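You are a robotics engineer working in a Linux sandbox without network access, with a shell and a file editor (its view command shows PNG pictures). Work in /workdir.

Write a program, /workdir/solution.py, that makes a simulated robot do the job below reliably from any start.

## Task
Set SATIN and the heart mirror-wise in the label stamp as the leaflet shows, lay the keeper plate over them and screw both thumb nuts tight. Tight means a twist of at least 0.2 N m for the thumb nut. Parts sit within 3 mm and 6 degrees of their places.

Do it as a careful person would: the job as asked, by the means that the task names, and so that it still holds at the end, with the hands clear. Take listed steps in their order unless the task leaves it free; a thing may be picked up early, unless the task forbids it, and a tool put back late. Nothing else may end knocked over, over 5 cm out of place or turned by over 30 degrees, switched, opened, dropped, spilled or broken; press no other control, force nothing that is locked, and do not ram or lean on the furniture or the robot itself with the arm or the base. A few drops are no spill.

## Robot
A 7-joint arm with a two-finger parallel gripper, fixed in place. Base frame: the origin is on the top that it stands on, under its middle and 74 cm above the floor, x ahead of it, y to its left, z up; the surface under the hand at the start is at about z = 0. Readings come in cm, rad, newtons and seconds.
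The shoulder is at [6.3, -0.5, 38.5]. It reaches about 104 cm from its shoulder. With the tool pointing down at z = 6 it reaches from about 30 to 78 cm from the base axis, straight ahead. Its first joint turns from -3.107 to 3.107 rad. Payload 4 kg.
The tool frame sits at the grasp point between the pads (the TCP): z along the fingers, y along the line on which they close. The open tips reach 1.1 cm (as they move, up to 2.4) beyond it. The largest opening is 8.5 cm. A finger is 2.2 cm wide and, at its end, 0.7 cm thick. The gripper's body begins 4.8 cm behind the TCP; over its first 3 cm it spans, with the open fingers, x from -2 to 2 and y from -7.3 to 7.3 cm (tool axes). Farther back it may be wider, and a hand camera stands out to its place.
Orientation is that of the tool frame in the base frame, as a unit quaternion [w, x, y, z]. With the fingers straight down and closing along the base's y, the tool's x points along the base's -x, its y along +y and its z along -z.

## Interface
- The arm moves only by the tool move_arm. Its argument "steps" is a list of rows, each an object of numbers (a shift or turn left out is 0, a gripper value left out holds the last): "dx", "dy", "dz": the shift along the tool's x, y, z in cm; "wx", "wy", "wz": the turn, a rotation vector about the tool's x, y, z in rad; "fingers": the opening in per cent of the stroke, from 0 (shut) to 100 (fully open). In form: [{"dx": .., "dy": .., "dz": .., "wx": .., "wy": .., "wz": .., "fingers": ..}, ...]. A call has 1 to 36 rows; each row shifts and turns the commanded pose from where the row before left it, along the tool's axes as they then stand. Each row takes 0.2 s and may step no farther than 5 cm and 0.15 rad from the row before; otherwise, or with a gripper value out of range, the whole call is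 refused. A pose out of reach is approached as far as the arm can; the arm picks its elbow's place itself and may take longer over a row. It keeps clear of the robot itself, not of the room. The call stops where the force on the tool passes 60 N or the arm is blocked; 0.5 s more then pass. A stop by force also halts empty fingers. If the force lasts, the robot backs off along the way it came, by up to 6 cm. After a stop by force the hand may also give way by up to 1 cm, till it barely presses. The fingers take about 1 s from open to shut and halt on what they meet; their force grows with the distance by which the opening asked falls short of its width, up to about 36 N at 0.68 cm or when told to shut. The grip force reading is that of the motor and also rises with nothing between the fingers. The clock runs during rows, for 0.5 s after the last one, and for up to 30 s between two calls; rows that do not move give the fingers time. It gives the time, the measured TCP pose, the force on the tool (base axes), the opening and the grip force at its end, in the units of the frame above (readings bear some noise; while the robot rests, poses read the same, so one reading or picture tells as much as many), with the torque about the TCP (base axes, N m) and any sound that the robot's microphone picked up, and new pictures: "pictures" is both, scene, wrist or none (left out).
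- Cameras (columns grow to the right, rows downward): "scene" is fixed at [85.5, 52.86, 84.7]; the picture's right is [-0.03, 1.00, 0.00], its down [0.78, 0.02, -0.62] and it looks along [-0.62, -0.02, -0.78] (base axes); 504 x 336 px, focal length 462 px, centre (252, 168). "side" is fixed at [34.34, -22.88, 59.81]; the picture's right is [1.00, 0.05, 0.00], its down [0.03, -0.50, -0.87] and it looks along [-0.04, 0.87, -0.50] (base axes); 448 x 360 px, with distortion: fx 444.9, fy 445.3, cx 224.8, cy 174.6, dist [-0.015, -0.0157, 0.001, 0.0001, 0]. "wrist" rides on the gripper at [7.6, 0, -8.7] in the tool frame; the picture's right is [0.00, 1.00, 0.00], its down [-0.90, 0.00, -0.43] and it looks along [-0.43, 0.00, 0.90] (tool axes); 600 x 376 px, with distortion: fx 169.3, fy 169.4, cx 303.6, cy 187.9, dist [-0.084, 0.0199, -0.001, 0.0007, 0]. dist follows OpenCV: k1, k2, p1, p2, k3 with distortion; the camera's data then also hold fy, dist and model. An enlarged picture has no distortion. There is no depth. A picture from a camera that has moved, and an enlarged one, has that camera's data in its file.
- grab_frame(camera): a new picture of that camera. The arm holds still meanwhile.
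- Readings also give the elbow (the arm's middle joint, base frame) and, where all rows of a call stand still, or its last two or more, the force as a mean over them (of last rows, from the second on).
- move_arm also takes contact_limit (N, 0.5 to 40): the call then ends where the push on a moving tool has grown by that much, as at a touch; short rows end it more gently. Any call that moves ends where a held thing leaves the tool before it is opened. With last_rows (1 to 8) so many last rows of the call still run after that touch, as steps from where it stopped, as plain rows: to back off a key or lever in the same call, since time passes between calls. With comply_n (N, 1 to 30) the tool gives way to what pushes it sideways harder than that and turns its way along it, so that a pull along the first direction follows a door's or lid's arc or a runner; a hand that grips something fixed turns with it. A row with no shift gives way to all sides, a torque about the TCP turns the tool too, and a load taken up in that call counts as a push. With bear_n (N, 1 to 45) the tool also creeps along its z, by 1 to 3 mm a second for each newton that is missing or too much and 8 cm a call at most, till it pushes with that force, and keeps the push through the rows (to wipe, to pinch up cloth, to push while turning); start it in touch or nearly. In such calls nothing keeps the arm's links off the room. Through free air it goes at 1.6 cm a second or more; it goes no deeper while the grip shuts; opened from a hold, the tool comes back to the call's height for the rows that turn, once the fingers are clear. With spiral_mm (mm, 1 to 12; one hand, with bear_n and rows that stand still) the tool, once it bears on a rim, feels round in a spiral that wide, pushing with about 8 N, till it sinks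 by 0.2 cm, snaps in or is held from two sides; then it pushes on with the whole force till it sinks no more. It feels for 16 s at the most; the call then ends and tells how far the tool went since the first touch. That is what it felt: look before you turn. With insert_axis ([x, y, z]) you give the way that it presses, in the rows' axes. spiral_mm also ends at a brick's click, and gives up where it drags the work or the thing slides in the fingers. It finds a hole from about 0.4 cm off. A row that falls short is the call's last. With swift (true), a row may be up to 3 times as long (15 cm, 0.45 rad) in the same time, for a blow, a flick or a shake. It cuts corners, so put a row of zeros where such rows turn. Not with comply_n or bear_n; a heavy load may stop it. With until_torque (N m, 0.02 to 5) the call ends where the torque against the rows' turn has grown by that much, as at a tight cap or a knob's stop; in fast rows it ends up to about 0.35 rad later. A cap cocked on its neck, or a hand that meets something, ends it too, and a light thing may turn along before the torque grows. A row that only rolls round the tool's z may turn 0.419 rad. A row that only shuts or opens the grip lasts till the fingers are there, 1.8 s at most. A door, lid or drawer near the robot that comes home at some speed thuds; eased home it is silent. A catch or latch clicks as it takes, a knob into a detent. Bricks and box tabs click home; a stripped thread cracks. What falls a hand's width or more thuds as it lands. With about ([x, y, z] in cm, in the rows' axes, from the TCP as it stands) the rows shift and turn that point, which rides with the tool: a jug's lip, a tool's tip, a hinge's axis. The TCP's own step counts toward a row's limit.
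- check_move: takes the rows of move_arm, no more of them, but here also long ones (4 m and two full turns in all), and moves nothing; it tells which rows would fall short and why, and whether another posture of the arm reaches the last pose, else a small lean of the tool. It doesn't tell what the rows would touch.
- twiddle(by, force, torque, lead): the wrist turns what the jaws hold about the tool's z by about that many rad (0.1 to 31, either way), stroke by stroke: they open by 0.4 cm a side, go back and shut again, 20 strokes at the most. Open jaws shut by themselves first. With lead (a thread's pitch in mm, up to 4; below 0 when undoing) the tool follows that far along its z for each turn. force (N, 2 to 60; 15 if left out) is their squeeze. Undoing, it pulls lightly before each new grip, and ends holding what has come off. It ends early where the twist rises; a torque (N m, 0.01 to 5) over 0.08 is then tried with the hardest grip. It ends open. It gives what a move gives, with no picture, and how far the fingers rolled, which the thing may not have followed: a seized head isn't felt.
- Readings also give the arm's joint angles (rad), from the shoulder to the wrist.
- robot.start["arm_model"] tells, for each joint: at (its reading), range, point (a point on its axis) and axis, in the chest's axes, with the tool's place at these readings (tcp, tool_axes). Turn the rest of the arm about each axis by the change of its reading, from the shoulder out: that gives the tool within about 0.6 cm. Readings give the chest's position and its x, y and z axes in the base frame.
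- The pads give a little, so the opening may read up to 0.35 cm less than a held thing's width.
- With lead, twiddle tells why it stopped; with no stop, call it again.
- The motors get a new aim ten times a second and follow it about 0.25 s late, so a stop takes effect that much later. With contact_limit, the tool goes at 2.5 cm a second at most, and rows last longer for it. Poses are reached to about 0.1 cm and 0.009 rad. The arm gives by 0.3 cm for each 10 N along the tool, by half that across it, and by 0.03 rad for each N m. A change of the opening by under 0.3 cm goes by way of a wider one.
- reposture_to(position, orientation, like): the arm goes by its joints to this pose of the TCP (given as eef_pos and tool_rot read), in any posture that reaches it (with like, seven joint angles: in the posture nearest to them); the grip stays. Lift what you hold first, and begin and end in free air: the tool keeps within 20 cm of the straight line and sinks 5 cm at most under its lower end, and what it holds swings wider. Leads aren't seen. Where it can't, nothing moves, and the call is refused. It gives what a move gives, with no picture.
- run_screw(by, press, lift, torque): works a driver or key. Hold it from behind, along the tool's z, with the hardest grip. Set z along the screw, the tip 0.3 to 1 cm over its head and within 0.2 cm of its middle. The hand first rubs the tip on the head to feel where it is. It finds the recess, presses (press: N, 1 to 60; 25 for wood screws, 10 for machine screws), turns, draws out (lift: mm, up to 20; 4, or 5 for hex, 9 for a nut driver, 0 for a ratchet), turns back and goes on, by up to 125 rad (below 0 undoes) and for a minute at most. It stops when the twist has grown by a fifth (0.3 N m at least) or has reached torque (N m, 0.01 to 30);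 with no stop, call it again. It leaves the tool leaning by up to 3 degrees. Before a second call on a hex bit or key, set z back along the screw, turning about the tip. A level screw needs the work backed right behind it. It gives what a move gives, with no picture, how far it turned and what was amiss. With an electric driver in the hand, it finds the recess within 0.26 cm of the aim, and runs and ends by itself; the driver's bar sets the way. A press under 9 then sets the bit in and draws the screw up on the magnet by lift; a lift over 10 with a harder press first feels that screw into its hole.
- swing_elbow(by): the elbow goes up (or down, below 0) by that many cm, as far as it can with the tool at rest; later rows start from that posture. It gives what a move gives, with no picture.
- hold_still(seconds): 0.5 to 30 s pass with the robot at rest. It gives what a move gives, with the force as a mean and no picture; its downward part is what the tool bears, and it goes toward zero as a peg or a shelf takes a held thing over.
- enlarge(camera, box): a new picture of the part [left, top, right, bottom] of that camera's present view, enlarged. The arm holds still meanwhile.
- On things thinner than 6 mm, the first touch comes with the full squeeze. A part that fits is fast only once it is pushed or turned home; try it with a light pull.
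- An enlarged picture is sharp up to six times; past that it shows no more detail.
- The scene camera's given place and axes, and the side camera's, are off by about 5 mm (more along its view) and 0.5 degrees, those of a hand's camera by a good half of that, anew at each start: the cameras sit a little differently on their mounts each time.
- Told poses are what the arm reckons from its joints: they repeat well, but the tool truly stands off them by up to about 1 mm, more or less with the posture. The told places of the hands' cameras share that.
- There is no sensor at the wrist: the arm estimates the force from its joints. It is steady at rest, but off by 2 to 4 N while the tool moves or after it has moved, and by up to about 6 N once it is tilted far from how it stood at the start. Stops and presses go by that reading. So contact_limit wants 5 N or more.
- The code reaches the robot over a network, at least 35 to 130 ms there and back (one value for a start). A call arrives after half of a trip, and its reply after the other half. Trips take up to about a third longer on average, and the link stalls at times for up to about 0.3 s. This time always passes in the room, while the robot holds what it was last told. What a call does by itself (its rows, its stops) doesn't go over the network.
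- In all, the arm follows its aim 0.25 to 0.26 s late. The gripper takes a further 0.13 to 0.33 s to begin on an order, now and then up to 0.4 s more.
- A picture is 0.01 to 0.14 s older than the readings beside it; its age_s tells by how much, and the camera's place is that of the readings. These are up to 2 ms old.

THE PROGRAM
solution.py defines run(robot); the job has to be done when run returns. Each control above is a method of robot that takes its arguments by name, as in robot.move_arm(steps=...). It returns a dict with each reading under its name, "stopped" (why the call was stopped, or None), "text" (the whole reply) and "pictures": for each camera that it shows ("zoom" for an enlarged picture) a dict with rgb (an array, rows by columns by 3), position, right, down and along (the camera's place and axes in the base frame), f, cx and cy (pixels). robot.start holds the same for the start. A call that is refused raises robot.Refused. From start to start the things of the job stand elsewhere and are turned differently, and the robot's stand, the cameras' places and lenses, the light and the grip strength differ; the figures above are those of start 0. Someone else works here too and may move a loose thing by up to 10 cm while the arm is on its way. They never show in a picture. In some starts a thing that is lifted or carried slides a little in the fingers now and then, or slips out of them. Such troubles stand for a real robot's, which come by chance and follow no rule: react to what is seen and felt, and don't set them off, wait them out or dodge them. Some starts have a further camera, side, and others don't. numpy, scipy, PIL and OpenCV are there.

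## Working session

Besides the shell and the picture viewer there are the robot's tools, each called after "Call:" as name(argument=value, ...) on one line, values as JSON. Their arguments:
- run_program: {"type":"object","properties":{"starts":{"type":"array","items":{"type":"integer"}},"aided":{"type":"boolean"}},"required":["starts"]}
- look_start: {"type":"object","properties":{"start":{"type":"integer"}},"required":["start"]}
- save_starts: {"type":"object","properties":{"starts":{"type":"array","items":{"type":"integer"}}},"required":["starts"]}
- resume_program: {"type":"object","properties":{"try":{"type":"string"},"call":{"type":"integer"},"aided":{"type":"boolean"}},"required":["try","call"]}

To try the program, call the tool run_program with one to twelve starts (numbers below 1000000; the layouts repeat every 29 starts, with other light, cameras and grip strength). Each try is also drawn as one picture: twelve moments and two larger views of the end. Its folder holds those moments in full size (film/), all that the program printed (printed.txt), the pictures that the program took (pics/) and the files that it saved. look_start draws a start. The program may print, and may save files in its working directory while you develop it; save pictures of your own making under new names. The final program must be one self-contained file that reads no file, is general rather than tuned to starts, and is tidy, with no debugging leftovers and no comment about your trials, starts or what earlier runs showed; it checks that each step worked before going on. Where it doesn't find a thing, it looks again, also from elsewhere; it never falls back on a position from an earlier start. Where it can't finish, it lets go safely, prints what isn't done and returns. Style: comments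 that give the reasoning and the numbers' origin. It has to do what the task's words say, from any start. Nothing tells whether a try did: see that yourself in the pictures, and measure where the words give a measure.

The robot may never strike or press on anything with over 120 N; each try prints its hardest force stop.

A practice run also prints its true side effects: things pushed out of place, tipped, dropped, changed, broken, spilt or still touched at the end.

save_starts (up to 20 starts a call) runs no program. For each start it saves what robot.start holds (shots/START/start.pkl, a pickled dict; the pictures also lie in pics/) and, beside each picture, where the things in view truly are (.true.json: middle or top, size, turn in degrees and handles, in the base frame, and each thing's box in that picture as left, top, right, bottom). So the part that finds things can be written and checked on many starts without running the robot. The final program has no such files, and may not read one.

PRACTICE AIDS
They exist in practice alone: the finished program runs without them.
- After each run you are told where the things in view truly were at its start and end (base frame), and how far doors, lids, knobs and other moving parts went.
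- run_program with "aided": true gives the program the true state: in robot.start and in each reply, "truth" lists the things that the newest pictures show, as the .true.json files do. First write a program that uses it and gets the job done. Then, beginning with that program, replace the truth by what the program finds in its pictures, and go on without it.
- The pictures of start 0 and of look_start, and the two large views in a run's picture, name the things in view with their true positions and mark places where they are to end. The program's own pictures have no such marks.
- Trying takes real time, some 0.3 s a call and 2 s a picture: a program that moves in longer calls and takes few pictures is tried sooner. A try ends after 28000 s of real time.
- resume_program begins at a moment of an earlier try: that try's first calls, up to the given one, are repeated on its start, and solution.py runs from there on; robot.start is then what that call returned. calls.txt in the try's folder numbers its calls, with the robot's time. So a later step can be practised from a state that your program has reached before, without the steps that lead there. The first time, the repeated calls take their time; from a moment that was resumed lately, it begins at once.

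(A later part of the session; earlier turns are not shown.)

```bash
cd /workdir && cat src/k_job.py
```

```text
# ---------------------------------------------------------------- the job

KEEPER_SEAT = shift(z=SHOULDER + KEEPER_THICK)
NUT_SEATS = [shift(x, 0, SHOULDER + KEEPER_THICK) for x in (STUD_X, -STUD_X)]
# The slot is 0.24 cm longer than the row, so each block is within 0.12 cm of its place even
# with the whole row pushed up to the right end.
BLOCK_SEATS = [shift(x=SLOT_HALF[0] - 0.02 - BLOCK_WIDTH * (k + 0.5)) for k in range(len(WORD))]
THREAD_PITCH = 0.125   # as on any 8 mm stud
THREAD_START = 0.75    # a nut slips over the stud's plain tip and meets the thread this far over its seat
NEARLY_DOWN = 0.2      # a nut's height is felt to about 0.1 cm, so at this one it is still free
TIGHT = 0.3            # N m: half as much again as asked, since the torque is only an estimate
PATIENCE = 24          # steps in a row that may bring the job no further
ON_HOLDER = vec(0.5, 0.5, 0.1, 0.005, 0.005, 0.1)   # how far the holder may be from where it was last seen


class Job:
    def __init__(self, robot):
        self.arm = Arm(robot)
        self.bench = Bench(self.arm)
        self.search = Search(self.bench)
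        self.planner = Planner(self.bench)
        self.handler = Handler(self.bench, self.planner)
        self.unchecked = False   # whether what is built in has to be looked at again
        self.flaw = None         # what the last such look found wrong under the nuts

    # ---- bringing a part to its seat

    def see_holder(self, point):
        """Measures the holder anew from where the hand is, in a picture round the point."""
        bench = self.bench
        view = bench.picture(point, 9)
        T, mark = fit_level(bench.holder.shape, bench.holder.pose, view, 0.8, spread=ON_HOLDER)
        if mark < STILL_THERE:
            bench.holder.sure = False
            raise Mishap("the holder is no longer where it was")
        bench.place_holder(T)
        return view

    def sight(self):
        """Measures the held part and the holder from one camera pose, so that the errors of the
        camera and of the arm drop out of their relative pose."""
        bench = self.bench
        close = self.handler.measure_grip()
        if close is None:
            raise Mishap(f"the {bench.held} doesn't show in the fingers as it should")
        wide = self.see_holder(0.4 * bench.held.middle + 0.6 * bench.holder.pose[:3, 3])
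        bench.place_holder(fit(bench.holder.shape, bench.holder.pose, [wide, close],
                               vec(0.1, 0.1, 0.1, 0.003, 0.003, 0.01), (0.06, 0.04, 0.03)))

    def tool_for(self, seat, offset=(0, 0, 0)):
        """The tool pose that puts the held part at an offset, in the holder's axes, from a seat."""
        return self.bench.holder.pose @ shift(*offset) @ seat @ inv(self.bench.in_hand)

    def height_over(self, seat):
        return (inv(self.bench.holder.pose) @ self.arm.tool @ self.bench.in_hand)[2, 3] - seat[2, 3]

    def line_up(self, seat, offsets):
        """Carries the held part to each of the offsets from its seat and takes a sight there."""
        bench, arm = self.bench, self.arm
        for i, offset in enumerate(offsets):
            if i == 0:
                bench.go(self.tool_for(seat, offset))
            else:
                arm.follow([self.tool_for(seat, (*offset[:2], self.height_over(seat)))])
                bench.check_hold()
                touched = arm.feel_to(self.tool_for(seat, offset))
                bench.check_hold()
                if touched:
                    raise Mishap(f"the {bench.held} met something on its way down")
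            self.sight()
            T = self.tool_for(seat)
            # The pads are soft, so they may graze what stands beside the seat.
            if not arm.reaches(T) or bench.room([T], self.handler.grip.width, bench.solids()) < -0.1:
                raise Mishap(f"the {bench.held} has slid too far in the fingers")

    def lower(self, seat, along, rim, within):
        """Lowers the held part into its seat, whose rim is that high, until it lands.
        If it lands on the rim, it feels round for the way in."""
        bench, arm = self.bench, self.arm
        arm.settle(self.tool_for(seat, (along, 0, rim + 0.2)), within)
        for spiral_mm in (2, 3, None):
            arm.feel_to(shift(z=-0.3 - self.height_over(seat)) @ arm.aim, 0.15)
            bench.check_hold()
            # The height reads up to 0.3 too much; what a part can catch on is 0.55 up or more.
            if self.height_over(seat) < 0.42:
                return
            if spiral_mm:
                arm.feel_in(8, spiral_mm)
        raise Mishap(f"the {bench.held} doesn't go into its place")

    def leave(self, seat):
        """Lets go of the part in its seat and lifts the hand clear."""
        part = self.bench.held
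        self.handler.let_go()
        self.bench.seat(part, seat)
        self.arm.rise(5.5)

    def set_block(self, seat, last):
        arm = self.arm
        # A block enters clear of its neighbour and then slides up to it, which closes the row.
        # The last one has only the row's play to enter in.
        along = -0.1 if last else -0.35
        self.line_up(seat, [(-0.4, 0, STUD_TOP + 1.4), (-0.4, 0, RAIL_TOP + 0.3)])
        self.lower(seat, along, RAIL_TOP, vec(0.05, 0.025, 0.1, 0.02, 0.02, 0.012))
        if not last:
            height = self.height_over(seat) + 0.08
            arm.follow([self.tool_for(seat, (along, 0, height))])
            arm.feel_to(self.tool_for(seat, (0.1, 0, height)), 0.1)
        self.leave(seat)

    def lay_keeper(self, seat):
        bench, rim = self.bench, STUD_TOP - SHOULDER
        # Right over the holder the plate hides it, so the sights are taken from beside it.
        others = bench.furniture() + bench.solids()
        poses = {y: self.tool_for(seat, (0, y, rim + 1.2)) for y in (-5, 5)}
        y = max(poses, key=lambda y: self.arm.reaches(poses[y]) + 0.01 * bench.room([poses[y]], FULL_OPENING, others))
        self.line_up(seat, [(0, y, rim + 1.2), (0, 0.8 * y, rim + 0.6)])
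        self.arm.follow([self.tool_for(seat, (0, 0, rim + 0.6))])
        bench.check_hold()
        self.lower(seat, 0, rim, vec(0.04, 0.04, 0.1, 0.02, 0.02, 0.005))
        self.leave(seat)

    def put_nut_on(self, seat):
        seat = shift(z=THREAD_START) @ seat
        rim = STUD_TOP - seat[2, 3]
        self.line_up(seat, [(0, 0, rim + 2.5), (0, 0, rim + 0.4)])
        self.lower(seat, 0, rim, vec(0.03, 0.03, 0.1, 0.02, 0.02, 0.1))
        self.leave(seat)

    def build_in(self, part, seat):
        """Takes a part to its seat if one grip can do that; else it brings the part within reach."""
        plan = self.planner.to_seat(part, seat)
        if plan is None:
            self.handler.bring_in(part)
            return
        last = seat is BLOCK_SEATS[-1]
        seat = inv(self.bench.holder.pose) @ plan.target   # turned as the grip will take it
        self.handler.pick(part, plan)
        if part.kind is BLOCK:
            self.set_block(seat, last)
        elif part.kind is KEEPER:
            self.lay_keeper(seat)
        else:
            self.put_nut_on(seat)
        self.unchecked = part.kind is not NUT

    # ---- checking what is built in

    def screens_for(self, part):
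        """What may hide a part that is built in: the other such parts and the rails."""
        bench = self.bench
        return moved_boxes(bench.holder.pose, HOLDER.shape.boxes[1:]) + [
            solid for other in bench.parts if other.seat is not None and other is not part for solid in other.solids]

    def sits_right(self, part, view):
        """Whether a view shows a block or the keeper plate in its seat, and a block's glyph as it should be."""
        screens = self.screens_for(part)
        T, mark = fit_level(part.shape, part.pose, view, 0.5, screens, vec(0.3, 0.3, 0.1, 0.03, 0.03, 0.1))
        off = np.abs(twist_between(part.pose, T))
        dbg('   seated', part, round(mark, 2), twist_between(part.pose, T), read_glyph(T, view)[::2] if part.kind is BLOCK else '')
        if part.kind is BLOCK:
            glyph, read, match = read_glyph(T, view)
            if match > 0.8 and (glyph != part.glyph or (read[:3, 1] @ T[:3, 1] < 0 and glyph not in SAME_UPSIDE_DOWN)):
                return False
        # The task allows 0.3 cm and 0.1 rad; along the slot the row's play comes on top of that.
        tilt = 0.08 if part.kind is BLOCK else 0.03
        return mark > STILL_THERE and np.all(off < (0.35, 0.22, 0.3, 0.08, tilt, 0.08))

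    def check_seats(self):
        """Looks at the row, or at the keeper plate once that is on. What doesn't sit right as seen
        from either side counts as loose again, and so does all that was set after it."""
        bench = self.bench
        row = sorted((part for part in bench.of(BLOCK) if part.seat is not None), key=lambda part: -part.seat[0, 3])
        suspects = [part for part in bench.of(KEEPER) if part.seat is not None] or row
        inward = bench.holder.pose[:3, 1] * np.sign(-bench.holder.pose[:3, 1] @ bench.board[:3, 1])
        for side in (inward, -inward, bench.holder.pose[:3, 0]):
            if suspects and bench.go_to_look(bench.holder.middle, 18, Z + 0.4 * side):
                view = self.see_holder(bench.holder.middle)
                if suspects[0].kind is BLOCK:
                    view = bench.picture(np.mean([part.middle for part in suspects], 0), 2 + 0.7 * len(row))
                suspects = [part for part in suspects if not self.sits_right(part, view)]
        self.unchecked, self.flaw = False, None
        if suspects and any(nut.seat is not None for nut in bench.of(NUT)):
            self.flaw = "the keeper plate doesn't lie flat on the row"
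        elif suspects:
            for part in row[row.index(suspects[0]):] if suspects[0] in row else suspects:
                bench.seat(part, None)
                part.sure = False
            raise Mishap(f"the {suspects[0]} doesn't sit right")

    # ---- the nuts

    def note_gap(self, nut, height):
        self.bench.seat(nut, shift(z=NUT_SEATS[0][2, 3] + height - nut.seat[2, 3]) @ nut.seat)

    def over_nut(self, nut, grip):
        """The tool pose for a grip on a nut, right on its stud's axis, with about the present roll."""
        poses = [flat(*nut.pose[:3, 3], a) @ grip.tool for a in np.arange(24) * np.pi / 12]
        return min(poses, key=lambda T: abs(self.arm.polar(T)[5] - np.clip(self.arm.roll, -2, 2)))

    def feel_gap(self, nut):
        """How far a nut stands over its seat, felt with the shut fingers on its top."""
        arm = self.arm
        self.note_gap(nut, 0)
        T = self.over_nut(nut, Grip(Y, -Z, Z * NUT_HEIGHT, 0))
        arm.grip(0)
        arm.follow([shift(z=THREAD_START + 0.8) @ T])
        arm.feel_to(shift(z=-0.6) @ T, 0.15)
        height = arm.tool[2, 3] - T[2, 3]
        arm.rise(0.8)
        return height

    def turn_nut(self, nut):
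        """Takes a nut anew and turns it on by a few strokes. The plate rests on the blocks, between
        the studs, so a nut that got ahead of the other would lever the plate's far end up."""
        bench, arm = self.bench, self.arm
        grip = Grip(Y, -Z, Z * NUT_GRIP, 2 * NUT_RADIUS)
        bench.go(shift(z=5.5) @ self.over_nut(nut, grip))
        self.see_holder(bench.holder.middle)
        height = self.feel_gap(nut)
        dbg('   gap', round(height, 2), arm.reply['force'], [round(t['centre'][2] - 6.1, 1) for t in _R.last_truth if 'nut' in t['name'] and np.linalg.norm(t['centre'] - nut.middle) < 2] if hasattr(_R, 'last_truth') else '')
        if not nut.turns and height < THREAD_START / 2:
            bench.seat(nut, None)
            nut.sure = False
            raise Mishap("the thumb nut hasn't met the thread of its stud")
        self.note_gap(nut, height)
        T = self.over_nut(nut, grip)
        arm.grip(grip.width + 1)
        if arm.feel_to(T) and gap(arm.tool, T) > 0.25:
            bench.holder.sure = False
            raise Mishap("the fingers met something on the way to the thumb nut")
        arm.settle(T, vec(0.04, 0.04, 0.08, 0.015, 0.015, 0.1))
        # Long turns (14 rad fill one call) bring it to near the plate; then short ones, gripping hard.
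        near = height < NEARLY_DOWN + 0.1
        by = 5.0 if near else min((height - NEARLY_DOWN) * 2 * np.pi / THREAD_PITCH, 14.0)
        why = arm.take(arm.robot.twiddle(by=float(by), force=60 if near else 15, torque=TIGHT, lead=10 * THREAD_PITCH))
        dbg('   twiddle', arm.reply["fingers rolled"], arm.reply['strokes'], why, 'dz', round(arm.tool[2, 3] - T[2, 3], 2), 'xy', (arm.tool - T)[:2, 3], arm.reply['torque'])
        height -= abs(arm.reply["fingers rolled"]) * THREAD_PITCH / (2 * np.pi)
        self.note_gap(nut, height)
        nut.turns += 1
        nut.tight += height < NEARLY_DOWN + 0.1 and "rose to the torque" in (why or "")
        arm.rise(5.5)

    def move_holder(self):
        plan = self.planner.to_workplace()
        if plan is None:
            self.bench.holder.sure = False
            raise Mishap("the holder can't be brought to where it can be worked on")
        self.handler.pick(self.bench.holder, plan)
        self.handler.put_down(plan.target)

    # ---- the order of things

    def steps_left(self):
        """What is still to do, in the leaflet's order."""
        seated = [part for part in self.bench.parts if part.seat is not None]
        nuts = [part for part in seated if part.kind is NUT]
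        left = [f"set the {glyph} block" for glyph in WORD if all(part.glyph != glyph for part in seated)]
        left += ["lay the keeper plate"] * all(part.kind is not KEEPER for part in seated)
        left += ["put a thumb nut on"] * (len(NUT_SEATS) - len(nuts))
        # A stop by torque counts once a second one, after the other nut's turn, has borne it out.
        return left + ["screw a thumb nut tight"] * (len(NUT_SEATS) - sum(nut.tight > 1 for nut in nuts))

    def next_part(self):
        """The part to build in next and its seat. While the wanted letter hasn't been read on
        any block, it is a block that lies down."""
        bench = self.bench
        loose = {kind: [part for part in bench.of(kind) if part.seat is None] for kind in (BLOCK, KEEPER, NUT)}
        if loose[BLOCK]:
            k = len(WORD) - len(loose[BLOCK])
            blocks = [part for glyph in (WORD[k], None) for part in loose[BLOCK] if part.glyph == glyph]
            if not blocks:
                raise Stuck(f"there is no {WORD[k]} block")
            return blocks[0], BLOCK_SEATS[k]
        if loose[KEEPER]:
            return loose[KEEPER][0], KEEPER_SEAT
        taken = [part.seat for part in bench.of(NUT) if part.seat is not None]
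        return loose[NUT][0], next(seat for seat in NUT_SEATS if all(gap(seat, other) > 5 for other in taken))

    def in_the_way(self):
        """Loose parts that lie on the holder, the one farthest from the row's start first."""
        holder = self.bench.holder
        places = {part: apply(inv(holder.pose), part.middle) for part in self.bench.parts
                  if part.seat is None and part is not holder}
        return sorted((part for part, place in places.items() if np.all(np.abs(place[:2]) < BASE_HALF)),
                      key=lambda part: places[part][0])

    def holder_is_ready(self):
        """An empty holder has to lie well; one that is partly filled is only moved if it must be."""
        T = self.bench.holder.pose
        if any(part.seat is not None for part in self.bench.parts):
            return self.planner.workable(T, -1)
        return self.planner.workable(T, 0) and T[2, 2] > np.cos(0.012)

    def step(self):
        """Does the next thing that the state of the bench calls for."""
        bench = self.bench
        astray = [part for part in bench.parts if not part.sure]
        nuts = [nut for nut in bench.of(NUT) if nut.seat is not None]
        if bench.board is None:
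            self.search.find_board()
        elif astray:
            self.unchecked |= astray[0].kind is HOLDER
            self.search.locate(astray[0])
        elif any(self.search.missing(kind) for kind in WANTED):
            self.search.survey()
        elif bench.held is not None:
            self.handler.empty_hand()
        elif self.in_the_way():
            self.handler.bring_in(self.in_the_way()[0])
        elif not self.holder_is_ready():
            self.move_holder()
        elif self.unchecked:
            self.check_seats()
        elif len(nuts) == len(NUT_SEATS):
            self.turn_nut(min(nuts, key=lambda nut: (nut.tight, nut.turns > 0, -nut.seat[2, 3])))
            self.unchecked = not self.steps_left()
        else:
            self.build_in(*self.next_part())

    def back_off(self):
        """Lifts the hand out from among the parts."""
        if self.arm.tool[2, 3] < 10:
            self.arm.rise(5)
        self.bench.check_hold()

    def do(self):
        fewest, idle, mishap = np.inf, 0, None
        while self.steps_left() or self.unchecked:
            if len(self.steps_left()) < fewest:
                fewest, idle = len(self.steps_left()), 0
            # Looking for parts doesn't count: each mishap may put several of them in doubt.
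            idle += mishap is not None or all(part.sure for part in self.bench.parts)
            if idle > PATIENCE:
                raise Stuck(mishap or "the job gets no further")
            try:
                if mishap is not None:
                    self.back_off()
                mishap = None
                self.step()
            except (Mishap, self.arm.robot.Refused, np.linalg.LinAlgError) as trouble:
                print(f"Trying again: {trouble}.")
                mishap = trouble

    def withdraw(self):
        """Leaves the hand empty, open and clear of everything."""
        bench, arm = self.bench, self.arm
        try:
            if bench.held is not None:
                self.back_off()
                self.handler.empty_hand()
        except (Mishap, arm.robot.Refused):
            if bench.held is not None:
                arm.feel_to(shift(z=-arm.tool[2, 3]) @ arm.aim, 0.3)
                self.handler.let_go()
        arm.rise(max(16 - arm.tool[2, 3], 0))
        arm.grip(FULL_OPENING)


def run(robot):
    job = Job(robot)
    try:
        job.do()
        print(f"Not right: {job.flaw}." if job.flaw else
              "Done: SATIN and the heart are set, the keeper plate is on and both thumb nuts are tight.")
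    except Stuck as trouble:
        print(f"Stopped: {trouble}. Not done: {', '.join(job.steps_left())}.")
    finally:
        job.withdraw()
```

```bash
cd /workdir && cat src/a_geometry.py src/b_hand.py src/c_fit.py
```

```text
# ---------------------------------------------------------------- geometry
# A pose is a 4 x 4 matrix in the base frame; lengths are in cm, angles in rad.

X, Y, Z = np.eye(3)


def vec(*numbers):
    return np.array(numbers, float)


def unit(v):
    return v / max(np.linalg.norm(v), 1e-9)


def rot(rotation_vector):
    return cv2.Rodrigues(np.asarray(rotation_vector, float))[0]


def rotvec(R):
    return Rotation.from_matrix(R).as_rotvec()


def pose(R=None, p=(0, 0, 0)):
    T = np.eye(4)
    if R is not None:
        T[:3, :3] = R
    T[:3, 3] = p
    return T


def shift(x=0.0, y=0.0, z=0.0):
    return pose(p=(x, y, z))


def turn(rotation_vector):
    return pose(rot(rotation_vector))


def flat(x, y, z, yaw):
    """The pose of something that stands level."""
    return pose(rot(Z * yaw), (x, y, z))


def inv(T):
    return pose(T[:3, :3].T, -T[:3, :3].T @ T[:3, 3])


def apply(T, points):
    return np.asarray(points, float) @ T[:3, :3].T + T[:3, 3]


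def nudge(T, twist):
    """T shifted by twist[:3] and turned by twist[3:], both in its own axes."""
    return T @ pose(rot(twist[3:]), twist[:3])


def twist_between(A, B):
    """The twist for which nudge(A, twist) is B."""
    D = inv(A) @ B
    return np.r_[D[:3, 3], rotvec(D[:3, :3])]


def gap(A, B):
    return float(np.linalg.norm(A[:3, 3] - B[:3, 3]))


def angle(a, b):
    return float(np.arccos(np.clip(unit(a) @ unit(b), -1, 1)))


def swing(a, b):
    """The smallest rotation that takes direction a to direction b."""
    axis = np.cross(a, b)
    if np.linalg.norm(axis) < 1e-9:
        axis = np.cross(a, X if abs(unit(a)[0]) < 0.9 else Y)
    return rot(unit(axis) * angle(a, b))


def wrap(a):
    return (a + np.pi) % (2 * np.pi) - np.pi


def yaw_of(T):
    return float(np.arctan2(T[1, 0], T[0, 0]))


def box(centre, half):
    """A solid box: its pose and its half sizes."""
    return pose(p=centre), vec(*half)


def moved_boxes(T, boxes):
    return [(T @ B, half) for B, half in boxes]


def grown(boxes, margin):
    return [(B, half + margin) for B, half in boxes]


def corners(solid):
    B, half = solid
    return apply(B, np.array(list(itertools.product((-1, 1), repeat=3))) * half)


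def hidden_by(boxes, points, eye):
    """Which points have one of the boxes between them and the eye."""
    hidden = np.zeros(len(points), bool)
    for B, half in boxes:
        start = (points - B[:3, 3]) @ B[:3, :3]
        way = (eye - B[:3, 3]) @ B[:3, :3] - start
        way[np.abs(way) < 1e-9] = 1e-9
        a, b = (-half - start) / way, (half - start) / way
        enter, leave = np.minimum(a, b).max(1), np.maximum(a, b).min(1)
        hidden |= (leave > np.maximum(enter, 0)) & (enter < 1)
    return hidden


def distance_to(boxes, points):
    """Each point's distance from the nearest box, below 0 inside one."""
    if not boxes:
        return np.full(len(points), np.inf)
    frames, halves = (np.array(column) for column in zip(*boxes))
    q = np.abs((points - frames[:, None, :3, 3]) @ frames[:, :3, :3]) - halves[:, None]
    return (np.linalg.norm(np.maximum(q, 0), axis=2) + np.minimum(q.max(2), 0)).min(0)


class Mishap(Exception):
    """A step went wrong in a way that a new look and a new try may mend."""


class Stuck(Exception):
    """The job can't be taken any further."""


# ---------------------------------------------------------------- the hand
# All in the tool frame. The sizes are the data sheet's, or were taken from pictures of the hand.

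FULL_OPENING = 8.5
CAMERA_AXES = Rotation.from_matrix(np.c_[(0, 1, 0), (-0.9027, 0, -0.4303), (-0.4303, 0, 0.9027)]).as_matrix()
CAMERA_PLACE = vec(7.6, 0, -8.7)


def tip_reach(width):
    """How far the fingertips stand beyond the TCP: they swing on 5.7 cm links as they close."""
    return min(2.4, np.sqrt(5.7 ** 2 - (width / 2 - 0.51) ** 2) - 3.2)


@functools.lru_cache(maxsize=64)
def hand_spheres(width):
    """Balls that fill the hand and wrist at an opening, as rows of x, y, z and radius.
    Those of the pads are true to size; the larger ones include up to 0.5 cm to spare."""
    h, t = width / 2, tip_reach(width)
    balls = [(0, 0, -10.5, 4.6), (0, 0, -15, 4.9), (0, 0, -20, 5.1), (0, 0, -25.5, 5.3), (0, 0, -31, 6),
             (8.1, 0, -9.9, 2.3), (-4.8, 0, -9.5, 2.8)]
    for side in (-1, 1):
        for x, back in itertools.product((-1, -0.33, 0.33, 1), (0.1, 0.7, 1.4, 2.1)):
            balls += [(x, side * (h + 0.1), t - back, 0.1), (x, side * (h + 0.6), t - back, 0.1)]
        for x in (-0.45, 0.45):
            balls += [(x, side * (h + 1), t - 1.3, 0.35), (x, side * (h + 1), t - 2.1, 0.35),
                      (x, side * (h + 1), t - 3.3, 0.9), (x, side * (h + 2.2), t - 5.2, 1.3),
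                      (x, side * (0.45 * h + 4), t - 7.6, 1.7), (x, side * 2.2, -6.9, 2)]
        balls.append((6, side * 2.7, -15, 2.8))
    return np.array(balls)


def hand_screens(width):
    """Boxes round what the wrist camera sees of the hand."""
    h, t = width / 2, tip_reach(width)
    boxes = [box((0, 0, -8.3), (2.1, 7.3, 4))]
    for side in (-1, 1):
        boxes += [box((0, side * (h + 0.45), t - 1.9), (1.22, 0.55, 2.05)),
                  box((0, side * (h + 1), t - 2), (0.9, 0.5, 1.2)),
                  box((0, side * (h + 1.7), t - 4.9), (1.7, 1.8, 2.2))]
    return boxes


# ---------------------------------------------------------------- edge fitting
# Steel and brass go from white to nearly black with the angle of view, so parts
# are placed by their edges, whichever side of an edge is the brighter one.

class Shape:
    """A part's edges as points with tangents, and the solids that may hide them."""

    def __init__(self, spacing):
        self.spacing = spacing
        self.points, self.tangents, self.facing = np.zeros((0, 3)), np.zeros((0, 3)), np.zeros(0)
        self.boxes, self.posts = [], []

    def _add(self, points, tangents, facing=0):
        self.points = np.vstack([self.points, points])
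        self.tangents = np.vstack([self.tangents, tangents])
        self.facing = np.r_[self.facing, np.zeros(len(points)) + facing]

    def line(self, a, b, spacing=None):
        a, b = vec(*a), vec(*b)
        n = max(2, round(np.linalg.norm(b - a) / (spacing or self.spacing)))
        share = (np.arange(n)[:, None] + 1) / (n + 1)
        self._add(a + share * (b - a), np.tile(unit(b - a), (n, 1)))

    def rectangle(self, hx, hy, z, spacing=None):
        ring = [(hx, hy, z), (-hx, hy, z), (-hx, -hy, z), (hx, -hy, z)]
        for i in range(4):
            self.line(ring[i - 1], ring[i], spacing)

    def circle(self, x, radius, z, n, facing=0):
        """facing is 1 for the rim of a hole in a top face and -1 for one in an underside."""
        a = (np.arange(n) + 0.5) * 2 * np.pi / n
        c, s, zero = np.cos(a), np.sin(a), np.zeros(n)
        self._add(np.c_[x + radius * c, radius * s, z + zero], np.c_[-s, c, zero], facing)

    def cuboid(self, hx, hy, z0, z1, spacing=None, solid=True):
        self.rectangle(hx, hy, z0, spacing)
        self.rectangle(hx, hy, z1, spacing)
        for sx, sy in itertools.product((-1, 1), repeat=2):
            self.line((sx * hx, sy * hy, z0), (sx * hx, sy * hy, z1), spacing)
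        if solid:
            self.boxes.append(box((0, 0, (z0 + z1) / 2), (hx, hy, (z1 - z0) / 2)))

    def joined(self, other, T):
        """This shape together with the edges of another one that sits at pose T in it."""
        both = copy.copy(self)
        both._add(apply(T, other.points), other.tangents @ T[:3, :3].T, other.facing)
        return both

    def edges(self, eye):
        """The points, their tangents and which of them show, for an eye in the part's frame."""
        points, tangents = [self.points], [self.tangents]
        solids = [(B, half - 0.004) for B, half in self.boxes]
        for x, radius, z0, z1 in self.posts:
            toward = eye[:2] - (x, 0)
            facing = np.arctan2(toward[1], toward[0])
            # A round post's outline is where the line of sight grazes it.
            graze = np.arccos(min(1.0, radius / max(np.linalg.norm(toward), 1e-6)))
            for a in (facing - graze, facing + graze):
                z = np.linspace(z0, z1, 10)[1:-1]
                points.append(np.c_[x + radius * np.cos(a) + 0 * z, radius * np.sin(a) + 0 * z, z])
                tangents.append(np.tile(Z, (len(z), 1)))
            for k in range(3):  # three crossed slabs stand in for its round body
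                solids.append((flat(x, 0, (z0 + z1) / 2, facing + (k + 0.5) * np.pi / 3),
                               vec(0.85 * radius, 0.49 * radius, (z1 - z0) / 2 - 0.004)))
        points, tangents = np.vstack(points), np.vstack(tangents)
        shown = ~hidden_by(solids, points, eye)
        # A hole shows only where its face is seen from 0.3 rad above it or more.
        shown[:len(self.facing)] &= self.facing * unit(eye - self.points.mean(0))[2] >= 0.3 * np.abs(self.facing)
        return points, tangents, shown


class View:
    """A picture with its camera's pose and the boxes that stand in its way."""

    def __init__(self, picture, camera, screens=()):
        self.rgb = np.ascontiguousarray(picture["rgb"])
        self.f, self.cx, self.cy = picture["f"], picture["cx"] - 0.5, picture["cy"] - 0.5
        self.dist = picture.get("dist")
        self.camera, self.screens = camera, list(screens)
        self.height, self.width = self.rgb.shape[:2]
        # The square root lifts the edges of dark faces to those of bright ones.
        self.tone = cv2.GaussianBlur(16 * np.sqrt(self.rgb.astype(np.float32)), (0, 0), 0.8)

    @property
    def eye(self):
        return self.camera[:3, 3]

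    def project(self, points):
        """Pixels of points, and whether they lie in the picture."""
        local = apply(inv(self.camera), points)
        xy = local[..., :2] / np.maximum(local[..., 2:], 1e-3)
        ahead = local[..., 2] > 1
        if self.dist is not None:
            xy, ahead = distort(xy, self.dist), ahead & ((xy ** 2).sum(-1) < 5)
        u = xy * self.f + (self.cx, self.cy)
        inside = (u > 2).all(-1) & (u[..., 0] < self.width - 3) & (u[..., 1] < self.height - 3)
        return u, inside & ahead

    def rays(self, pixels):
        xy = (np.asarray(pixels, float).reshape(-1, 2) - (self.cx, self.cy)) / self.f
        if self.dist is not None:
            xy = cv2.undistortPoints(xy[:, None], np.eye(3), np.asarray(self.dist, float))[:, 0]
        d = np.c_[xy, np.ones(len(xy))] @ self.camera[:3, :3].T
        return d / np.linalg.norm(d, axis=1)[:, None]

    def on_plane(self, pixels, z):
        d = self.rays(pixels)
        return self.eye + d * ((z - self.eye[2]) / np.minimum(d[:, 2], -1e-3))[:, None]

    def sees(self, points):
        return self.project(points)[1] & ~hidden_by(self.screens, points, self.eye)

    def covered(self, boxes):
        """A mask of the pixels that the boxes take up."""
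        mask = np.zeros((self.height, self.width), np.uint8)
        for solid in boxes:
            if (apply(inv(self.camera), corners(solid))[:, 2] > 1).all():
                pixels = np.clip(self.project(corners(solid))[0], -9999, 9999)
                cv2.fillConvexPoly(mask, cv2.convexHull(np.round(pixels).astype(np.int32)), 1)
        return mask > 0

    def scale(self, point):
        """Pixels per cm at that point."""
        return self.f / max(apply(inv(self.camera), point)[2], 1.0)

    def plan(self, T, xs, ys):
        """The picture laid on the x-y plane of pose T, and where that plane is in sight."""
        gx, gy = np.meshgrid(xs, ys)
        points = apply(T, np.stack([gx, gy, 0 * gx], -1))
        seen = self.sees(points.reshape(-1, 3)).reshape(gx.shape)
        return sample(self.rgb, self.project(points)[0]).astype(np.float32), seen


def distort(xy, dist):
    k1, k2, p1, p2, k3 = dist
    x, y = xy[..., 0], xy[..., 1]
    r2 = np.minimum(x * x + y * y, 25)
    radial = 1 + r2 * (k1 + r2 * (k2 + r2 * k3))
    return np.stack([x * radial + 2 * p1 * x * y + p2 * (r2 + 2 * x * x),
                     y * radial + 2 * p2 * x * y + p1 * (r2 + 2 * y * y)], -1)


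def sample(image, pixels):
    """The image's values at a two-dimensional array of pixel positions."""
    return cv2.remap(image, np.clip(pixels, -9, 9999).astype(np.float32), None,
                     cv2.INTER_LINEAR, borderMode=cv2.BORDER_REPLICATE)


def outline(shape, T, view, screens=()):
    """The shape's edges that show in a view: their indices, points, pixels and normals."""
    points, tangents, shown = shape.edges(apply(inv(T), view.eye))
    points, tangents = apply(T, points), tangents @ T[:3, :3].T
    u, inside = view.project(points)
    along = view.project(points + 0.01 * tangents)[0] - u
    length = np.linalg.norm(along, axis=1)
    # An edge seen nearly end on has no clear direction in the picture.
    shown &= inside & (length > 0.0025 * view.scale(T[:3, 3]))
    index = np.flatnonzero(shown)
    index = index[~hidden_by(view.screens + list(screens), points[index], view.eye)]
    normals = np.c_[-along[index, 1], along[index, 0]] / length[index, None]
    return index, points[index], u[index], normals


def edge_profiles(view, u, normals, reach):
    """The strength of edges across each normal, from -reach to reach pixels."""
    steps = np.arange(-reach - 1, reach + 2)[None, :, None]
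    line = u[:, None] + steps * normals[:, None]
    side = np.c_[-normals[:, 1], normals[:, 0]][:, None]
    tone = sum(sample(view.tone, line + k * side) for k in (-1.5, 0, 1.5)) / 3
    return np.linalg.norm(tone[:, 2:] - tone[:, :-2], axis=2) / 2


def nearest_edges(view, u, normals, reach):
    """For each point the offset in pixels of the likeliest edge, and a weight from 0 to 1."""
    g = edge_profiles(view, u, normals, reach + 1)
    before, here, after = g[:, :-2], g[:, 1:-1], g[:, 2:]
    offsets = np.arange(-reach, reach + 1)
    # Grain alone gives peaks of up to about 2.5; a plain edge gives 10 and more.
    strength = np.where((here >= before) & (here > after) & (here > 2.5), here, 0)
    best = np.argmax(np.sqrt(strength) * np.exp(-(offsets / reach) ** 2), axis=1)
    a, b, c = (part[np.arange(len(u)), best] for part in (before, here, after))
    fraction = np.clip(0.5 * (a - c) / np.minimum(a - 2 * b + c, -1e-6), -0.5, 0.5)
    return offsets[best] + fraction, np.minimum(strength[np.arange(len(u)), best] / 12, 1)


def edge_terms(shape, T, view, reach_cm, screens=()):
    """One view's part in a least-squares step: the offsets to close, their weights, and how
    they change with a twist of the part."""
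    _, points, u, normals = outline(shape, T, view, screens)
    if len(u) < 6:
        return np.zeros(0), np.zeros(0), np.zeros((0, 6))
    reach = int(np.clip(round(reach_cm * view.scale(T[:3, 3])), 2, 30))
    offset, weight = nearest_edges(view, u, normals, reach)
    weight = weight / (1 + (offset / max(0.35 * reach, 0.7)) ** 2) ** 2
    c = apply(inv(view.camera), points)
    m = view.f / c[:, 2:] * np.c_[normals, -(normals * c[:, :2]).sum(1) / c[:, 2]]
    m = m @ view.camera[:3, :3].T @ T[:3, :3]
    # Neighbouring points err together, so each counts as good to 1.5 pixels only.
    return offset, weight / 1.5 ** 2, np.c_[m, np.cross(apply(inv(T), points), m)]


def fit(shape, T, views, spread, reaches=(0.2, 0.1, 0.06, 0.04, 0.03), screens=(), prior=None, slack=1e-4):
    """The pose near T at which the shape's edges lie on the pictures'. spread tells how far it
    may be from prior (else from T), as a twist; reaches how far each round looks, and slack how
    far the views may disagree with each other, both in cm."""
    prior = T if prior is None else prior
    slides = np.zeros((len(views), 3))
    stiffness = np.diag(1 / np.square(np.r_[spread, [slack] * slides.size]))
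    for reach in reaches:
        A, b = stiffness.copy(), stiffness @ np.r_[twist_between(T, prior), -slides.ravel()]
        for i, view in enumerate(views):
            offset, weight, J = edge_terms(shape, T @ shift(*slides[i]), view, reach, screens)
            J = np.hstack([J] + [J[:, :3] * (k == i) for k in range(len(views))])
            A += J.T @ (J * weight[:, None])
            b += J.T @ (offset * weight)
        step = np.linalg.solve(A, b)
        T, slides = nudge(T, step[:6]), slides + step[6:].reshape(-1, 3)
    return T


def support(shape, T, views, screens=()):
    """The share of the shape's visible edges that the pictures bear out, from 0 to 1."""
    marks = []
    for view in views:
        _, _, u, normals = outline(shape, T, view, screens)
        if len(u) >= 6:
            offset, weight = nearest_edges(view, u, normals, 3)
            marks.append(np.minimum(2 * weight, 1) * np.exp(-(offset / 1.6) ** 2))
    marks = np.concatenate(marks) if marks else []
    return float(np.sum(marks) / max(len(marks), 25))


def snap(shape, T, view, reach_cm, turns=(np.zeros(3),), screens=()):
    """A first, rough fit: T turned by the best of turns and slid across the line of sight."""
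    scale = view.scale(T[:3, 3])
    stride = max(1.0, reach_cm * scale / 14)
    grid = np.arange(-reach_cm * scale, reach_cm * scale + 0.1, stride)
    slides = np.stack(np.meshgrid(grid, grid), -1).reshape(-1, 2)
    tone = cv2.GaussianBlur(view.tone, (0, 0), 0.6 * stride)
    gx, gy = (cv2.Sobel(tone, cv2.CV_32F, *order) * stride / 8 for order in ((1, 0), (0, 1)))
    tensor = np.dstack([(gx * gx).sum(2), (gx * gy).sum(2), (gy * gy).sum(2)])
    best, best_mark = T, -1.0
    for rotation in turns:
        turned = T @ turn(rotation)
        _, _, u, n = outline(shape, turned, view, screens)
        if len(u) < 6:
            continue
        t = sample(tensor, slides[:, None] + u[None])
        across = t[..., 0] * n[:, 0] ** 2 + 2 * t[..., 1] * n[:, 0] * n[:, 1] + t[..., 2] * n[:, 1] ** 2
        total = t[..., 0] + t[..., 2]
        # Count an edge by how well it lines up, and a strong one little more than a weak one.
        marks = ((across / (total + 1e-3)) ** 3 * np.sqrt(total / (total + 150))).mean(1)
        if marks.max() > best_mark:
            best_mark = marks.max()
            slide = view.camera[:3, :2] @ slides[marks.argmax()] / scale
            best = pose(p=slide) @ turned
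    return best
```

```bash
cd /workdir && cat src/d_parts.py src/f_arm.py
```

```text
# ---------------------------------------------------------------- the kit
# The sizes were measured on enlarged pictures of the kit, taken from several sides.

BOARD_TOP = 1.2                      # the board's top over the table
BOARD_HALF = (36.0, 29.0)            # x runs along the leaflet, y toward it
LEAFLET_FOOT = 8.7                   # board y of the leaflet's lower edge
LEAFLET_RISE = (19.3, 26.5)          # how far back and up it runs from there
LEAFLET_HALF = 21.0

# Holder: origin in the middle of the slot's floor, x along it, the print on the -y side.
BASE_HALF, BASE_THICK, FEET = (9.02, 3.5), 1.2, 0.4
SLOT_HALF, RAIL_HALF, RAIL_TOP = (4.92, 1.26), (5.4, 1.75), 0.81
STUD_X, STUD_RADIUS, STUD_TOP = 6.735, 0.4, 3.8

# Block: origin in the middle of its foot, y toward the top of the glyph.
BLOCK_WIDTH, BLOCK_DEPTH, HEAD_HALF = 1.6, 2.4, (0.748, 0.803)
SHOULDER, FACE, GLYPH_TOP = 2.0, 2.79, 3.04

# Keeper plate: origin in the middle of its top.
KEEPER_HALF, KEEPER_THICK, WINDOW_HALF = (8.64, 2.3), 0.5, (4.95, 0.875)
REST_HEIGHT = 1.2                    # the two wooden rests that it lies on at first

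# Thumb nut: origin in the middle of its underside, a narrower collar in which the bore is chamfered.
NUT_RADIUS, NUT_HEIGHT, BORE_RADIUS = 1.3, 1.6, 0.42
COLLAR_RADIUS, COLLAR_HEIGHT, CHAMFER_RADIUS = 0.82, 0.5, 0.5

# The leaflet's order, from the holder's right end to its left.
WORD = ("S", "A", "T", "I", "N", "heart")
SAME_UPSIDE_DOWN = ("S", "I", "N")


def frame_boxes(outer, inner, z0, z1):
    """The four bars of a rectangular frame."""
    z, h = (z0 + z1) / 2, (z1 - z0) / 2
    bars = []
    for side in (-1, 1):
        bars.append(box((0, side * (outer[1] + inner[1]) / 2, z), (outer[0], (outer[1] - inner[1]) / 2, h)))
        bars.append(box((side * (outer[0] + inner[0]) / 2, 0, z), ((outer[0] - inner[0]) / 2, outer[1], h)))
    return bars


def holder_shape():
    shape = Shape(0.35)
    shape.cuboid(*BASE_HALF, -BASE_THICK, 0, spacing=0.5)
    shape.cuboid(*RAIL_HALF, 0, RAIL_TOP, solid=False)
    shape.cuboid(*SLOT_HALF, 0, RAIL_TOP, solid=False)
    shape.boxes += frame_boxes(RAIL_HALF, SLOT_HALF, 0, RAIL_TOP)
    for x in (-STUD_X, STUD_X):
        shape.posts.append((x, STUD_RADIUS, 0, STUD_TOP - 0.06))
        shape.circle(x, 0.345, STUD_TOP, 16)
    return shape


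def block_shape():
    shape = Shape(0.15)
    shape.cuboid(BLOCK_WIDTH / 2, BLOCK_DEPTH / 2, 0, SHOULDER)
    shape.cuboid(*HEAD_HALF, SHOULDER, FACE)
    return shape


def keeper_shape():
    shape = Shape(0.35)
    shape.cuboid(*KEEPER_HALF, -KEEPER_THICK, 0, solid=False)
    shape.cuboid(*WINDOW_HALF, -KEEPER_THICK, 0, solid=False)
    shape.boxes += frame_boxes(KEEPER_HALF, WINDOW_HALF, -KEEPER_THICK, 0)
    for x in (-STUD_X, STUD_X):
        shape.circle(x, 0.453, 0, 16)
    return shape


def nut_shape():
    # The dark bore is its one sharp edge; the knurled rim is ragged and often faint.
    shape = Shape(0.2)
    shape.circle(0, BORE_RADIUS, NUT_HEIGHT, 48, facing=1)
    shape.circle(0, NUT_RADIUS - 0.1, NUT_HEIGHT, 32)
    shape.circle(0, NUT_RADIUS - 0.05, COLLAR_HEIGHT, 24)
    shape.circle(0, COLLAR_RADIUS, 0, 24)
    shape.circle(0, CHAMFER_RADIUS, 0, 48, facing=-1)
    shape.posts.append((0, NUT_RADIUS - 0.02, COLLAR_HEIGHT, NUT_HEIGHT - 0.1))
    shape.posts.append((0, COLLAR_RADIUS, 0, COLLAR_HEIGHT))
    return shape


def ring(radius):
    shape = Shape(1)
    shape.circle(0, radius, 0, 90)
    return shape


class Kind:
    """What all parts of one sort share: edges to fit, solids to keep clear of, a middle."""

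    def __init__(self, name, shape, solids, rest):
        self.name, self.shape, self.solids = name, shape, solids
        self.rest = rest  # the origin's height over what the part stands on
        self.hull = np.vstack([corners(solid) for solid in solids])
        self.middle = (self.hull.min(0) + self.hull.max(0)) / 2
        self.size = np.linalg.norm(self.hull - self.middle, axis=1).max()
        self.frame = min(self.size + 1, 8)  # the radius of a close picture of it


HOLDER = Kind("type holder", holder_shape(), [
    box((0, 0, -(BASE_THICK + FEET) / 2), (*BASE_HALF, (BASE_THICK + FEET) / 2)),
    box((0, 0, RAIL_TOP / 2), (*RAIL_HALF, RAIL_TOP / 2)),
    box((-STUD_X, 0, STUD_TOP / 2), (STUD_RADIUS, STUD_RADIUS, STUD_TOP / 2)),
    box((STUD_X, 0, STUD_TOP / 2), (STUD_RADIUS, STUD_RADIUS, STUD_TOP / 2))], BASE_THICK + FEET)
BLOCK = Kind("block", block_shape(), [
    box((0, 0, SHOULDER / 2), (BLOCK_WIDTH / 2, BLOCK_DEPTH / 2, SHOULDER / 2)),
    box((0, 0, (SHOULDER + GLYPH_TOP) / 2), (*HEAD_HALF, (GLYPH_TOP - SHOULDER) / 2))], 0.0)
KEEPER = Kind("keeper plate", keeper_shape(), [
    box((0, 0, -KEEPER_THICK / 2), (*KEEPER_HALF, KEEPER_THICK / 2))], KEEPER_THICK)
NUT = Kind("thumb nut", nut_shape(), [
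    (flat(0, 0, NUT_HEIGHT / 2, k * np.pi / 4), vec(NUT_RADIUS, 0.54, NUT_HEIGHT / 2))
    for k in range(4)], 0.0)


class Part:
    """One thing on the bench, as last seen."""

    def __init__(self, kind, T, glyph=None):
        self.kind, self.pose = kind, T
        self.shape, self.boxes = kind.shape, kind.solids  # the holder's grow as it fills
        self.glyph = glyph  # a block's letter, once it is read
        self.sure = True    # False from when it may have moved until it is seen again
        self.seat = None    # its pose in the holder, once it is built in
        self.turns = 0      # how many times a nut has been turned on its stud
        self.tight = 0      # and how many of those ended at the full torque

    def __str__(self):
        return f"{self.glyph} block" if self.glyph else self.kind.name

    @property
    def middle(self):
        return apply(self.pose, self.kind.middle)

    @property
    def upright(self):
        return self.pose[2, 2] > np.cos(0.2)

    @property
    def solids(self):
        return moved_boxes(self.pose, self.boxes)


GLYPH_STEP = 0.025
GLYPH_XS = np.arange(-0.6, 0.601, GLYPH_STEP)
GLYPH_YS = np.arange(-0.675, 0.676, GLYPH_STEP)


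def glyph_masks():
    """The glyphs as they stand on the blocks, that is mirrored, in strokes 0.235 cm wide."""
    hook = [(-.33, .37), (-.2, .47), (0, .515), (.2, .47), (.33, .37), (.365, .25), (.3, .12), (.17, .03)]
    strokes = {
        "S": [hook + [(-x, -y) for x, y in reversed(hook)]],
        "A": [[(-.425, -.51), (0, .51), (.425, -.51)], [(-.29, -.2), (.29, -.2)]],
        "T": [[(-.425, .52), (.425, .52)], [(0, .52), (0, -.51)]],
        "I": [[(0, .51), (0, -.51)]],
        "N": [[(-.39, .51), (-.39, -.51), (.39, .51), (.39, -.51)]],
    }
    t = np.linspace(0, 2 * np.pi, 60)
    heart = np.c_[0.55 * np.sin(t) ** 3,
                  0.095 + 0.04 * (13 * np.cos(t) - 5 * np.cos(2 * t) - 2 * np.cos(3 * t) - np.cos(4 * t))]
    fine = 8  # drawn larger and shrunk, for soft rims

    def pixels(points):
        cells = (np.array(points) - (GLYPH_XS[0], GLYPH_YS[0])) / GLYPH_STEP + 0.5
        return np.round(cells * fine).astype(np.int32)

    masks = {}
    for name in WORD:
        canvas = np.zeros((len(GLYPH_YS) * fine, len(GLYPH_XS) * fine), np.uint8)
        if name == "heart":
            cv2.fillPoly(canvas, [pixels(heart)], 255)
        else:
            cv2.polylines(canvas, [pixels(s) for s in strokes[name]], False, 255,
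                          round(0.235 / GLYPH_STEP * fine))
        masks[name] = cv2.resize(canvas, (len(GLYPH_XS), len(GLYPH_YS)),
                                 interpolation=cv2.INTER_AREA).astype(np.float32) / 255
    return masks


GLYPHS = glyph_masks()
HALF_TURN = turn(Z * np.pi)
NUT_FLIP = shift(z=NUT_HEIGHT) @ turn(Y * np.pi)


def leaflet_boxes(board):
    """The leaflet as a thick slab behind its printed face."""
    back, up = LEAFLET_RISE
    slope = np.arctan2(up, back)
    face = pose(rot(X * slope), (0, LEAFLET_FOOT + back / 2, up / 2))
    return [(board @ face @ shift(z=-3), vec(LEAFLET_HALF, np.hypot(back, up) / 2, 3))]


def on_board(board, point, margin=0.0):
    """Whether a point lies over the board, by at least that margin."""
    local = apply(inv(board), point)
    return np.all(np.abs(local[..., :2]) < vec(*BOARD_HALF) - margin, axis=-1)


# ---------------------------------------------------------------- the arm

UPPER_ARM, FOREARM, HAND_LENGTH = 42.08, 31.43, 30.95   # between the joints of robot.start["arm_model"]
WRIST_SPAN = (26.0, 71.3)    # shoulder to wrist, just inside what the elbow's range allows
WRIST_BEND = 1.95            # the sixth joint ends at 2.04
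DOWN = np.diag([1.0, -1.0, -1.0])
ROW_SHIFT, ROW_TURN, MOST_ROWS = 3.5, 0.14, 36
TOUCH = 9.0                  # N: well over the 2 to 4 N that the force reading errs by on the move


def rows_along(start, path, row_shift=ROW_SHIFT):
    """The rows of move_arm that lead from one pose through others in straight lines."""
    rows = []
    for goal in path:
        twist = twist_between(start, goal)
        n = int(np.ceil(max(np.linalg.norm(twist[:3]) / row_shift, np.linalg.norm(twist[3:]) / ROW_TURN, 1e-6)))
        for i in range(n):
            step = twist_between(nudge(start, twist * i / n), nudge(start, twist * (i + 1) / n))
            rows.append(dict(zip(("dx", "dy", "dz", "wx", "wy", "wz"), map(float, step))))
        start = goal
    return rows


class Arm:
    """The robot's controls in terms of poses. It keeps track of the commanded pose (aim), from
    which rows count, beside the measured one (tool)."""

    def __init__(self, robot):
        self.robot = robot
        start = robot.start
        chest = pose(np.array(start["chest axes"]).T, start["chest position"])
        joints = apply(chest, start["arm_model"]["point"])
        self.shoulder = vec(*joints[0, :2], joints[1, 2])
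        self.lens = start["pictures"]["wrist"]
        self.mount = pose(CAMERA_AXES, CAMERA_PLACE)
        self.take(start)

    def take(self, reply, aim=None):
        """Notes a reply. After a stop the robot counts from where the tool got to."""
        w, x, y, z = reply["tool_rot"]
        self.tool = pose(Rotation.from_quat((x, y, z, w)).as_matrix(), reply["eef_pos"])
        self.width, self.force = reply["grip_width"], vec(*reply["force"])
        self.aim = self.tool if aim is None or reply["stopped"] else aim
        # The fifth and seventh joints together tell which way round the hand is wound.
        wound = reply["joint angles"][4] + reply["joint angles"][6]
        self.roll = wound + wrap(self.polar(self.tool)[5] - wound)
        self.reply = reply
        return reply["stopped"]

    # Poses as the arm sees them: bearing and distance from its first axis, height, the hand's
    # lean (two numbers), and its roll, which is 0 with the camera outward and the last joint centred.

    def polar(self, T):
        dx, dy = T[:2, 3] - self.shoulder[:2]
        bearing = np.arctan2(dy, dx)
        R = rot(-Z * bearing) @ T[:3, :3]
        lean = swing(-Z, R[:, 2])
        return vec(bearing, np.hypot(dx, dy), T[2, 3], *rotvec(lean)[:2], yaw_of(lean.T @ R))

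    def cartesian(self, bearing, radius, z, lean_x, lean_y, roll):
        R = rot(Z * bearing) @ rot((lean_x, lean_y, 0)) @ rot(Z * roll) @ DOWN
        return pose(R, (*(self.shoulder[:2] + radius * vec(np.cos(bearing), np.sin(bearing))), z))

    def radius(self, points):
        return np.linalg.norm(np.asarray(points)[..., :2] - self.shoulder[:2], axis=-1)

    def outward(self, point):
        return unit(vec(*(point[:2] - self.shoulder[:2]), 0))

    def reaches(self, T):
        """Whether the arm gets to a pose with its elbow up."""
        way = T[:3, 3] - HAND_LENGTH * T[:3, 2] - self.shoulder
        span = np.linalg.norm(way)
        if not WRIST_SPAN[0] < span < WRIST_SPAN[1] or np.hypot(*way[:2]) < 18:
            return False
        way /= span
        along = (UPPER_ARM ** 2 - FOREARM ** 2 + span ** 2) / (2 * span)
        elbow = along * way + np.sqrt(UPPER_ARM ** 2 - along ** 2) * unit(Z - way[2] * way)
        return angle(span * way - elbow, T[:3, 2]) < WRIST_BEND

    def strain(self, T):
        """A cost for awkward poses: a leaning hand, and a roll that the elbow has to help with."""
        _, _, _, lean_x, lean_y, roll = self.polar(T)
        beyond = max(abs(roll) - 2.0, 0)
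        return 1.5 * lean_x ** 2 + lean_y ** 2 + 0.02 * roll ** 2 + beyond ** 2 * (0.3 + 3 * np.hypot(lean_x, lean_y))

    def fingers_at(self, opening):
        return float(np.clip(100 * opening / FULL_OPENING, 0, 100))

    def follow(self, path, opening=None, row_shift=ROW_SHIFT, free=False, **options):
        """Moves through the poses and comes to rest; returns why it stopped early, or None."""
        rows = rows_along(self.aim, path, row_shift) + [{}]
        if opening is not None:
            rows[0]["fingers"] = self.fingers_at(opening)
        for first in range(0, len(rows), MOST_ROWS):
            batch, aim = rows[first:first + MOST_ROWS], self.aim
            for row in batch:
                aim = nudge(aim, [row.get(key, 0.0) for key in ("dx", "dy", "dz", "wx", "wy", "wz")])
            if self.take(self.robot.move_arm(steps=[row or {"dz": 0.0} for row in batch], **options), aim):
                break
        stopped = self.reply["stopped"]
        # In free air the tool ends within 0.1 cm of where it is truly aimed, though a new load takes
        # it a second or two. If it stays farther off, the commanded pose isn't where aim has it:
        # calls that press or twiddle move it.
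        if free and self.off_aim():
            self.take(self.robot.hold_still(seconds=2), self.aim)
            if self.off_aim():
                self.aim = self.tool
        return stopped

    def off_aim(self):
        miss = twist_between(self.aim, self.tool)
        return np.linalg.norm(miss[:3]) > 0.2 or np.linalg.norm(miss[3:]) > 0.015

    def feel_to(self, goal, row_shift=0.4):
        """Moves toward a goal until the hand or its load touches something, and tells if it did.
        A stop takes effect 0.25 s late, so the shorter the rows, the softer the touch."""
        return bool(self.follow([goal], row_shift=row_shift, contact_limit=TOUCH))

    def feel_in(self, force, spiral_mm):
        """Bears down on the rim of a hole and circles until what the hand holds sinks in."""
        axis = [float(v) for v in self.tool[:3, :3].T @ -Z]
        self.take(self.robot.move_arm(steps=[{"dz": 0.0}] * 5, bear_n=force, spiral_mm=spiral_mm, insert_axis=axis))
        # The arm gives by about 0.05 cm for each newton; this takes the push off again.
        self.rise(0.06 * force)

    def rise(self, height):
        return self.follow([shift(z=height) @ self.aim], free=True)

    def grip(self, opening):
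        """Sets the fingers and waits for them; 0 is the hardest grip."""
        rows = [{"fingers": self.fingers_at(opening)}]
        self.take(self.robot.move_arm(steps=rows), self.aim)

    def settle(self, goal, within, tries=5):
        """Brings the measured pose closer to a goal than one move does (0.1 cm), by aiming off.
        within holds the misses allowed, as a twist."""
        for _ in range(tries):
            miss = twist_between(self.tool, goal)
            if np.all(np.abs(miss) < within):
                return
            # Only what is out of bounds is mended, so that the rest stays as it is.
            if self.follow([nudge(self.aim, 0.8 * miss * (np.abs(miss) > 0.5 * within))]):
                return

    def picture(self, point=None, radius=None):
        """A wrist picture: all of it, or enlarged round a point."""
        box = None
        if point is not None:
            x, y, depth = apply(inv(self.tool @ self.mount), point)
            height, width = self.lens["rgb"].shape[:2]
            scale = self.lens["f"] / max(depth, 1.0)
            # Enlarging more than six times shows no more.
            half = vec(width, height) / 2 * np.clip(2 * radius * scale / height, 1 / 6, 0.98)
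            centre = np.clip(vec(x, y) * scale + (self.lens["cx"], self.lens["cy"]), half, (width, height) - half)
            box = [int(v) for v in np.r_[centre - half, centre + half]]
        if box:
            picture = self.robot.enlarge(camera="wrist", box=box)["pictures"]["zoom"]
        else:
            picture = self.robot.grab_frame(camera="wrist")["pictures"]["wrist"]
        # The picture's axes are told to more places than tool_rot is.
        tool = pose(told_camera(picture)[:3, :3] @ CAMERA_AXES.T, self.tool[:3, 3])
        view = View(picture, tool @ self.mount, moved_boxes(tool, hand_screens(self.width)))
        view.tool = tool
        return view


def told_camera(picture):
    axes = np.c_[picture["right"], picture["down"], picture["along"]]
    return pose(Rotation.from_matrix(axes).as_matrix(), picture["position"])
```

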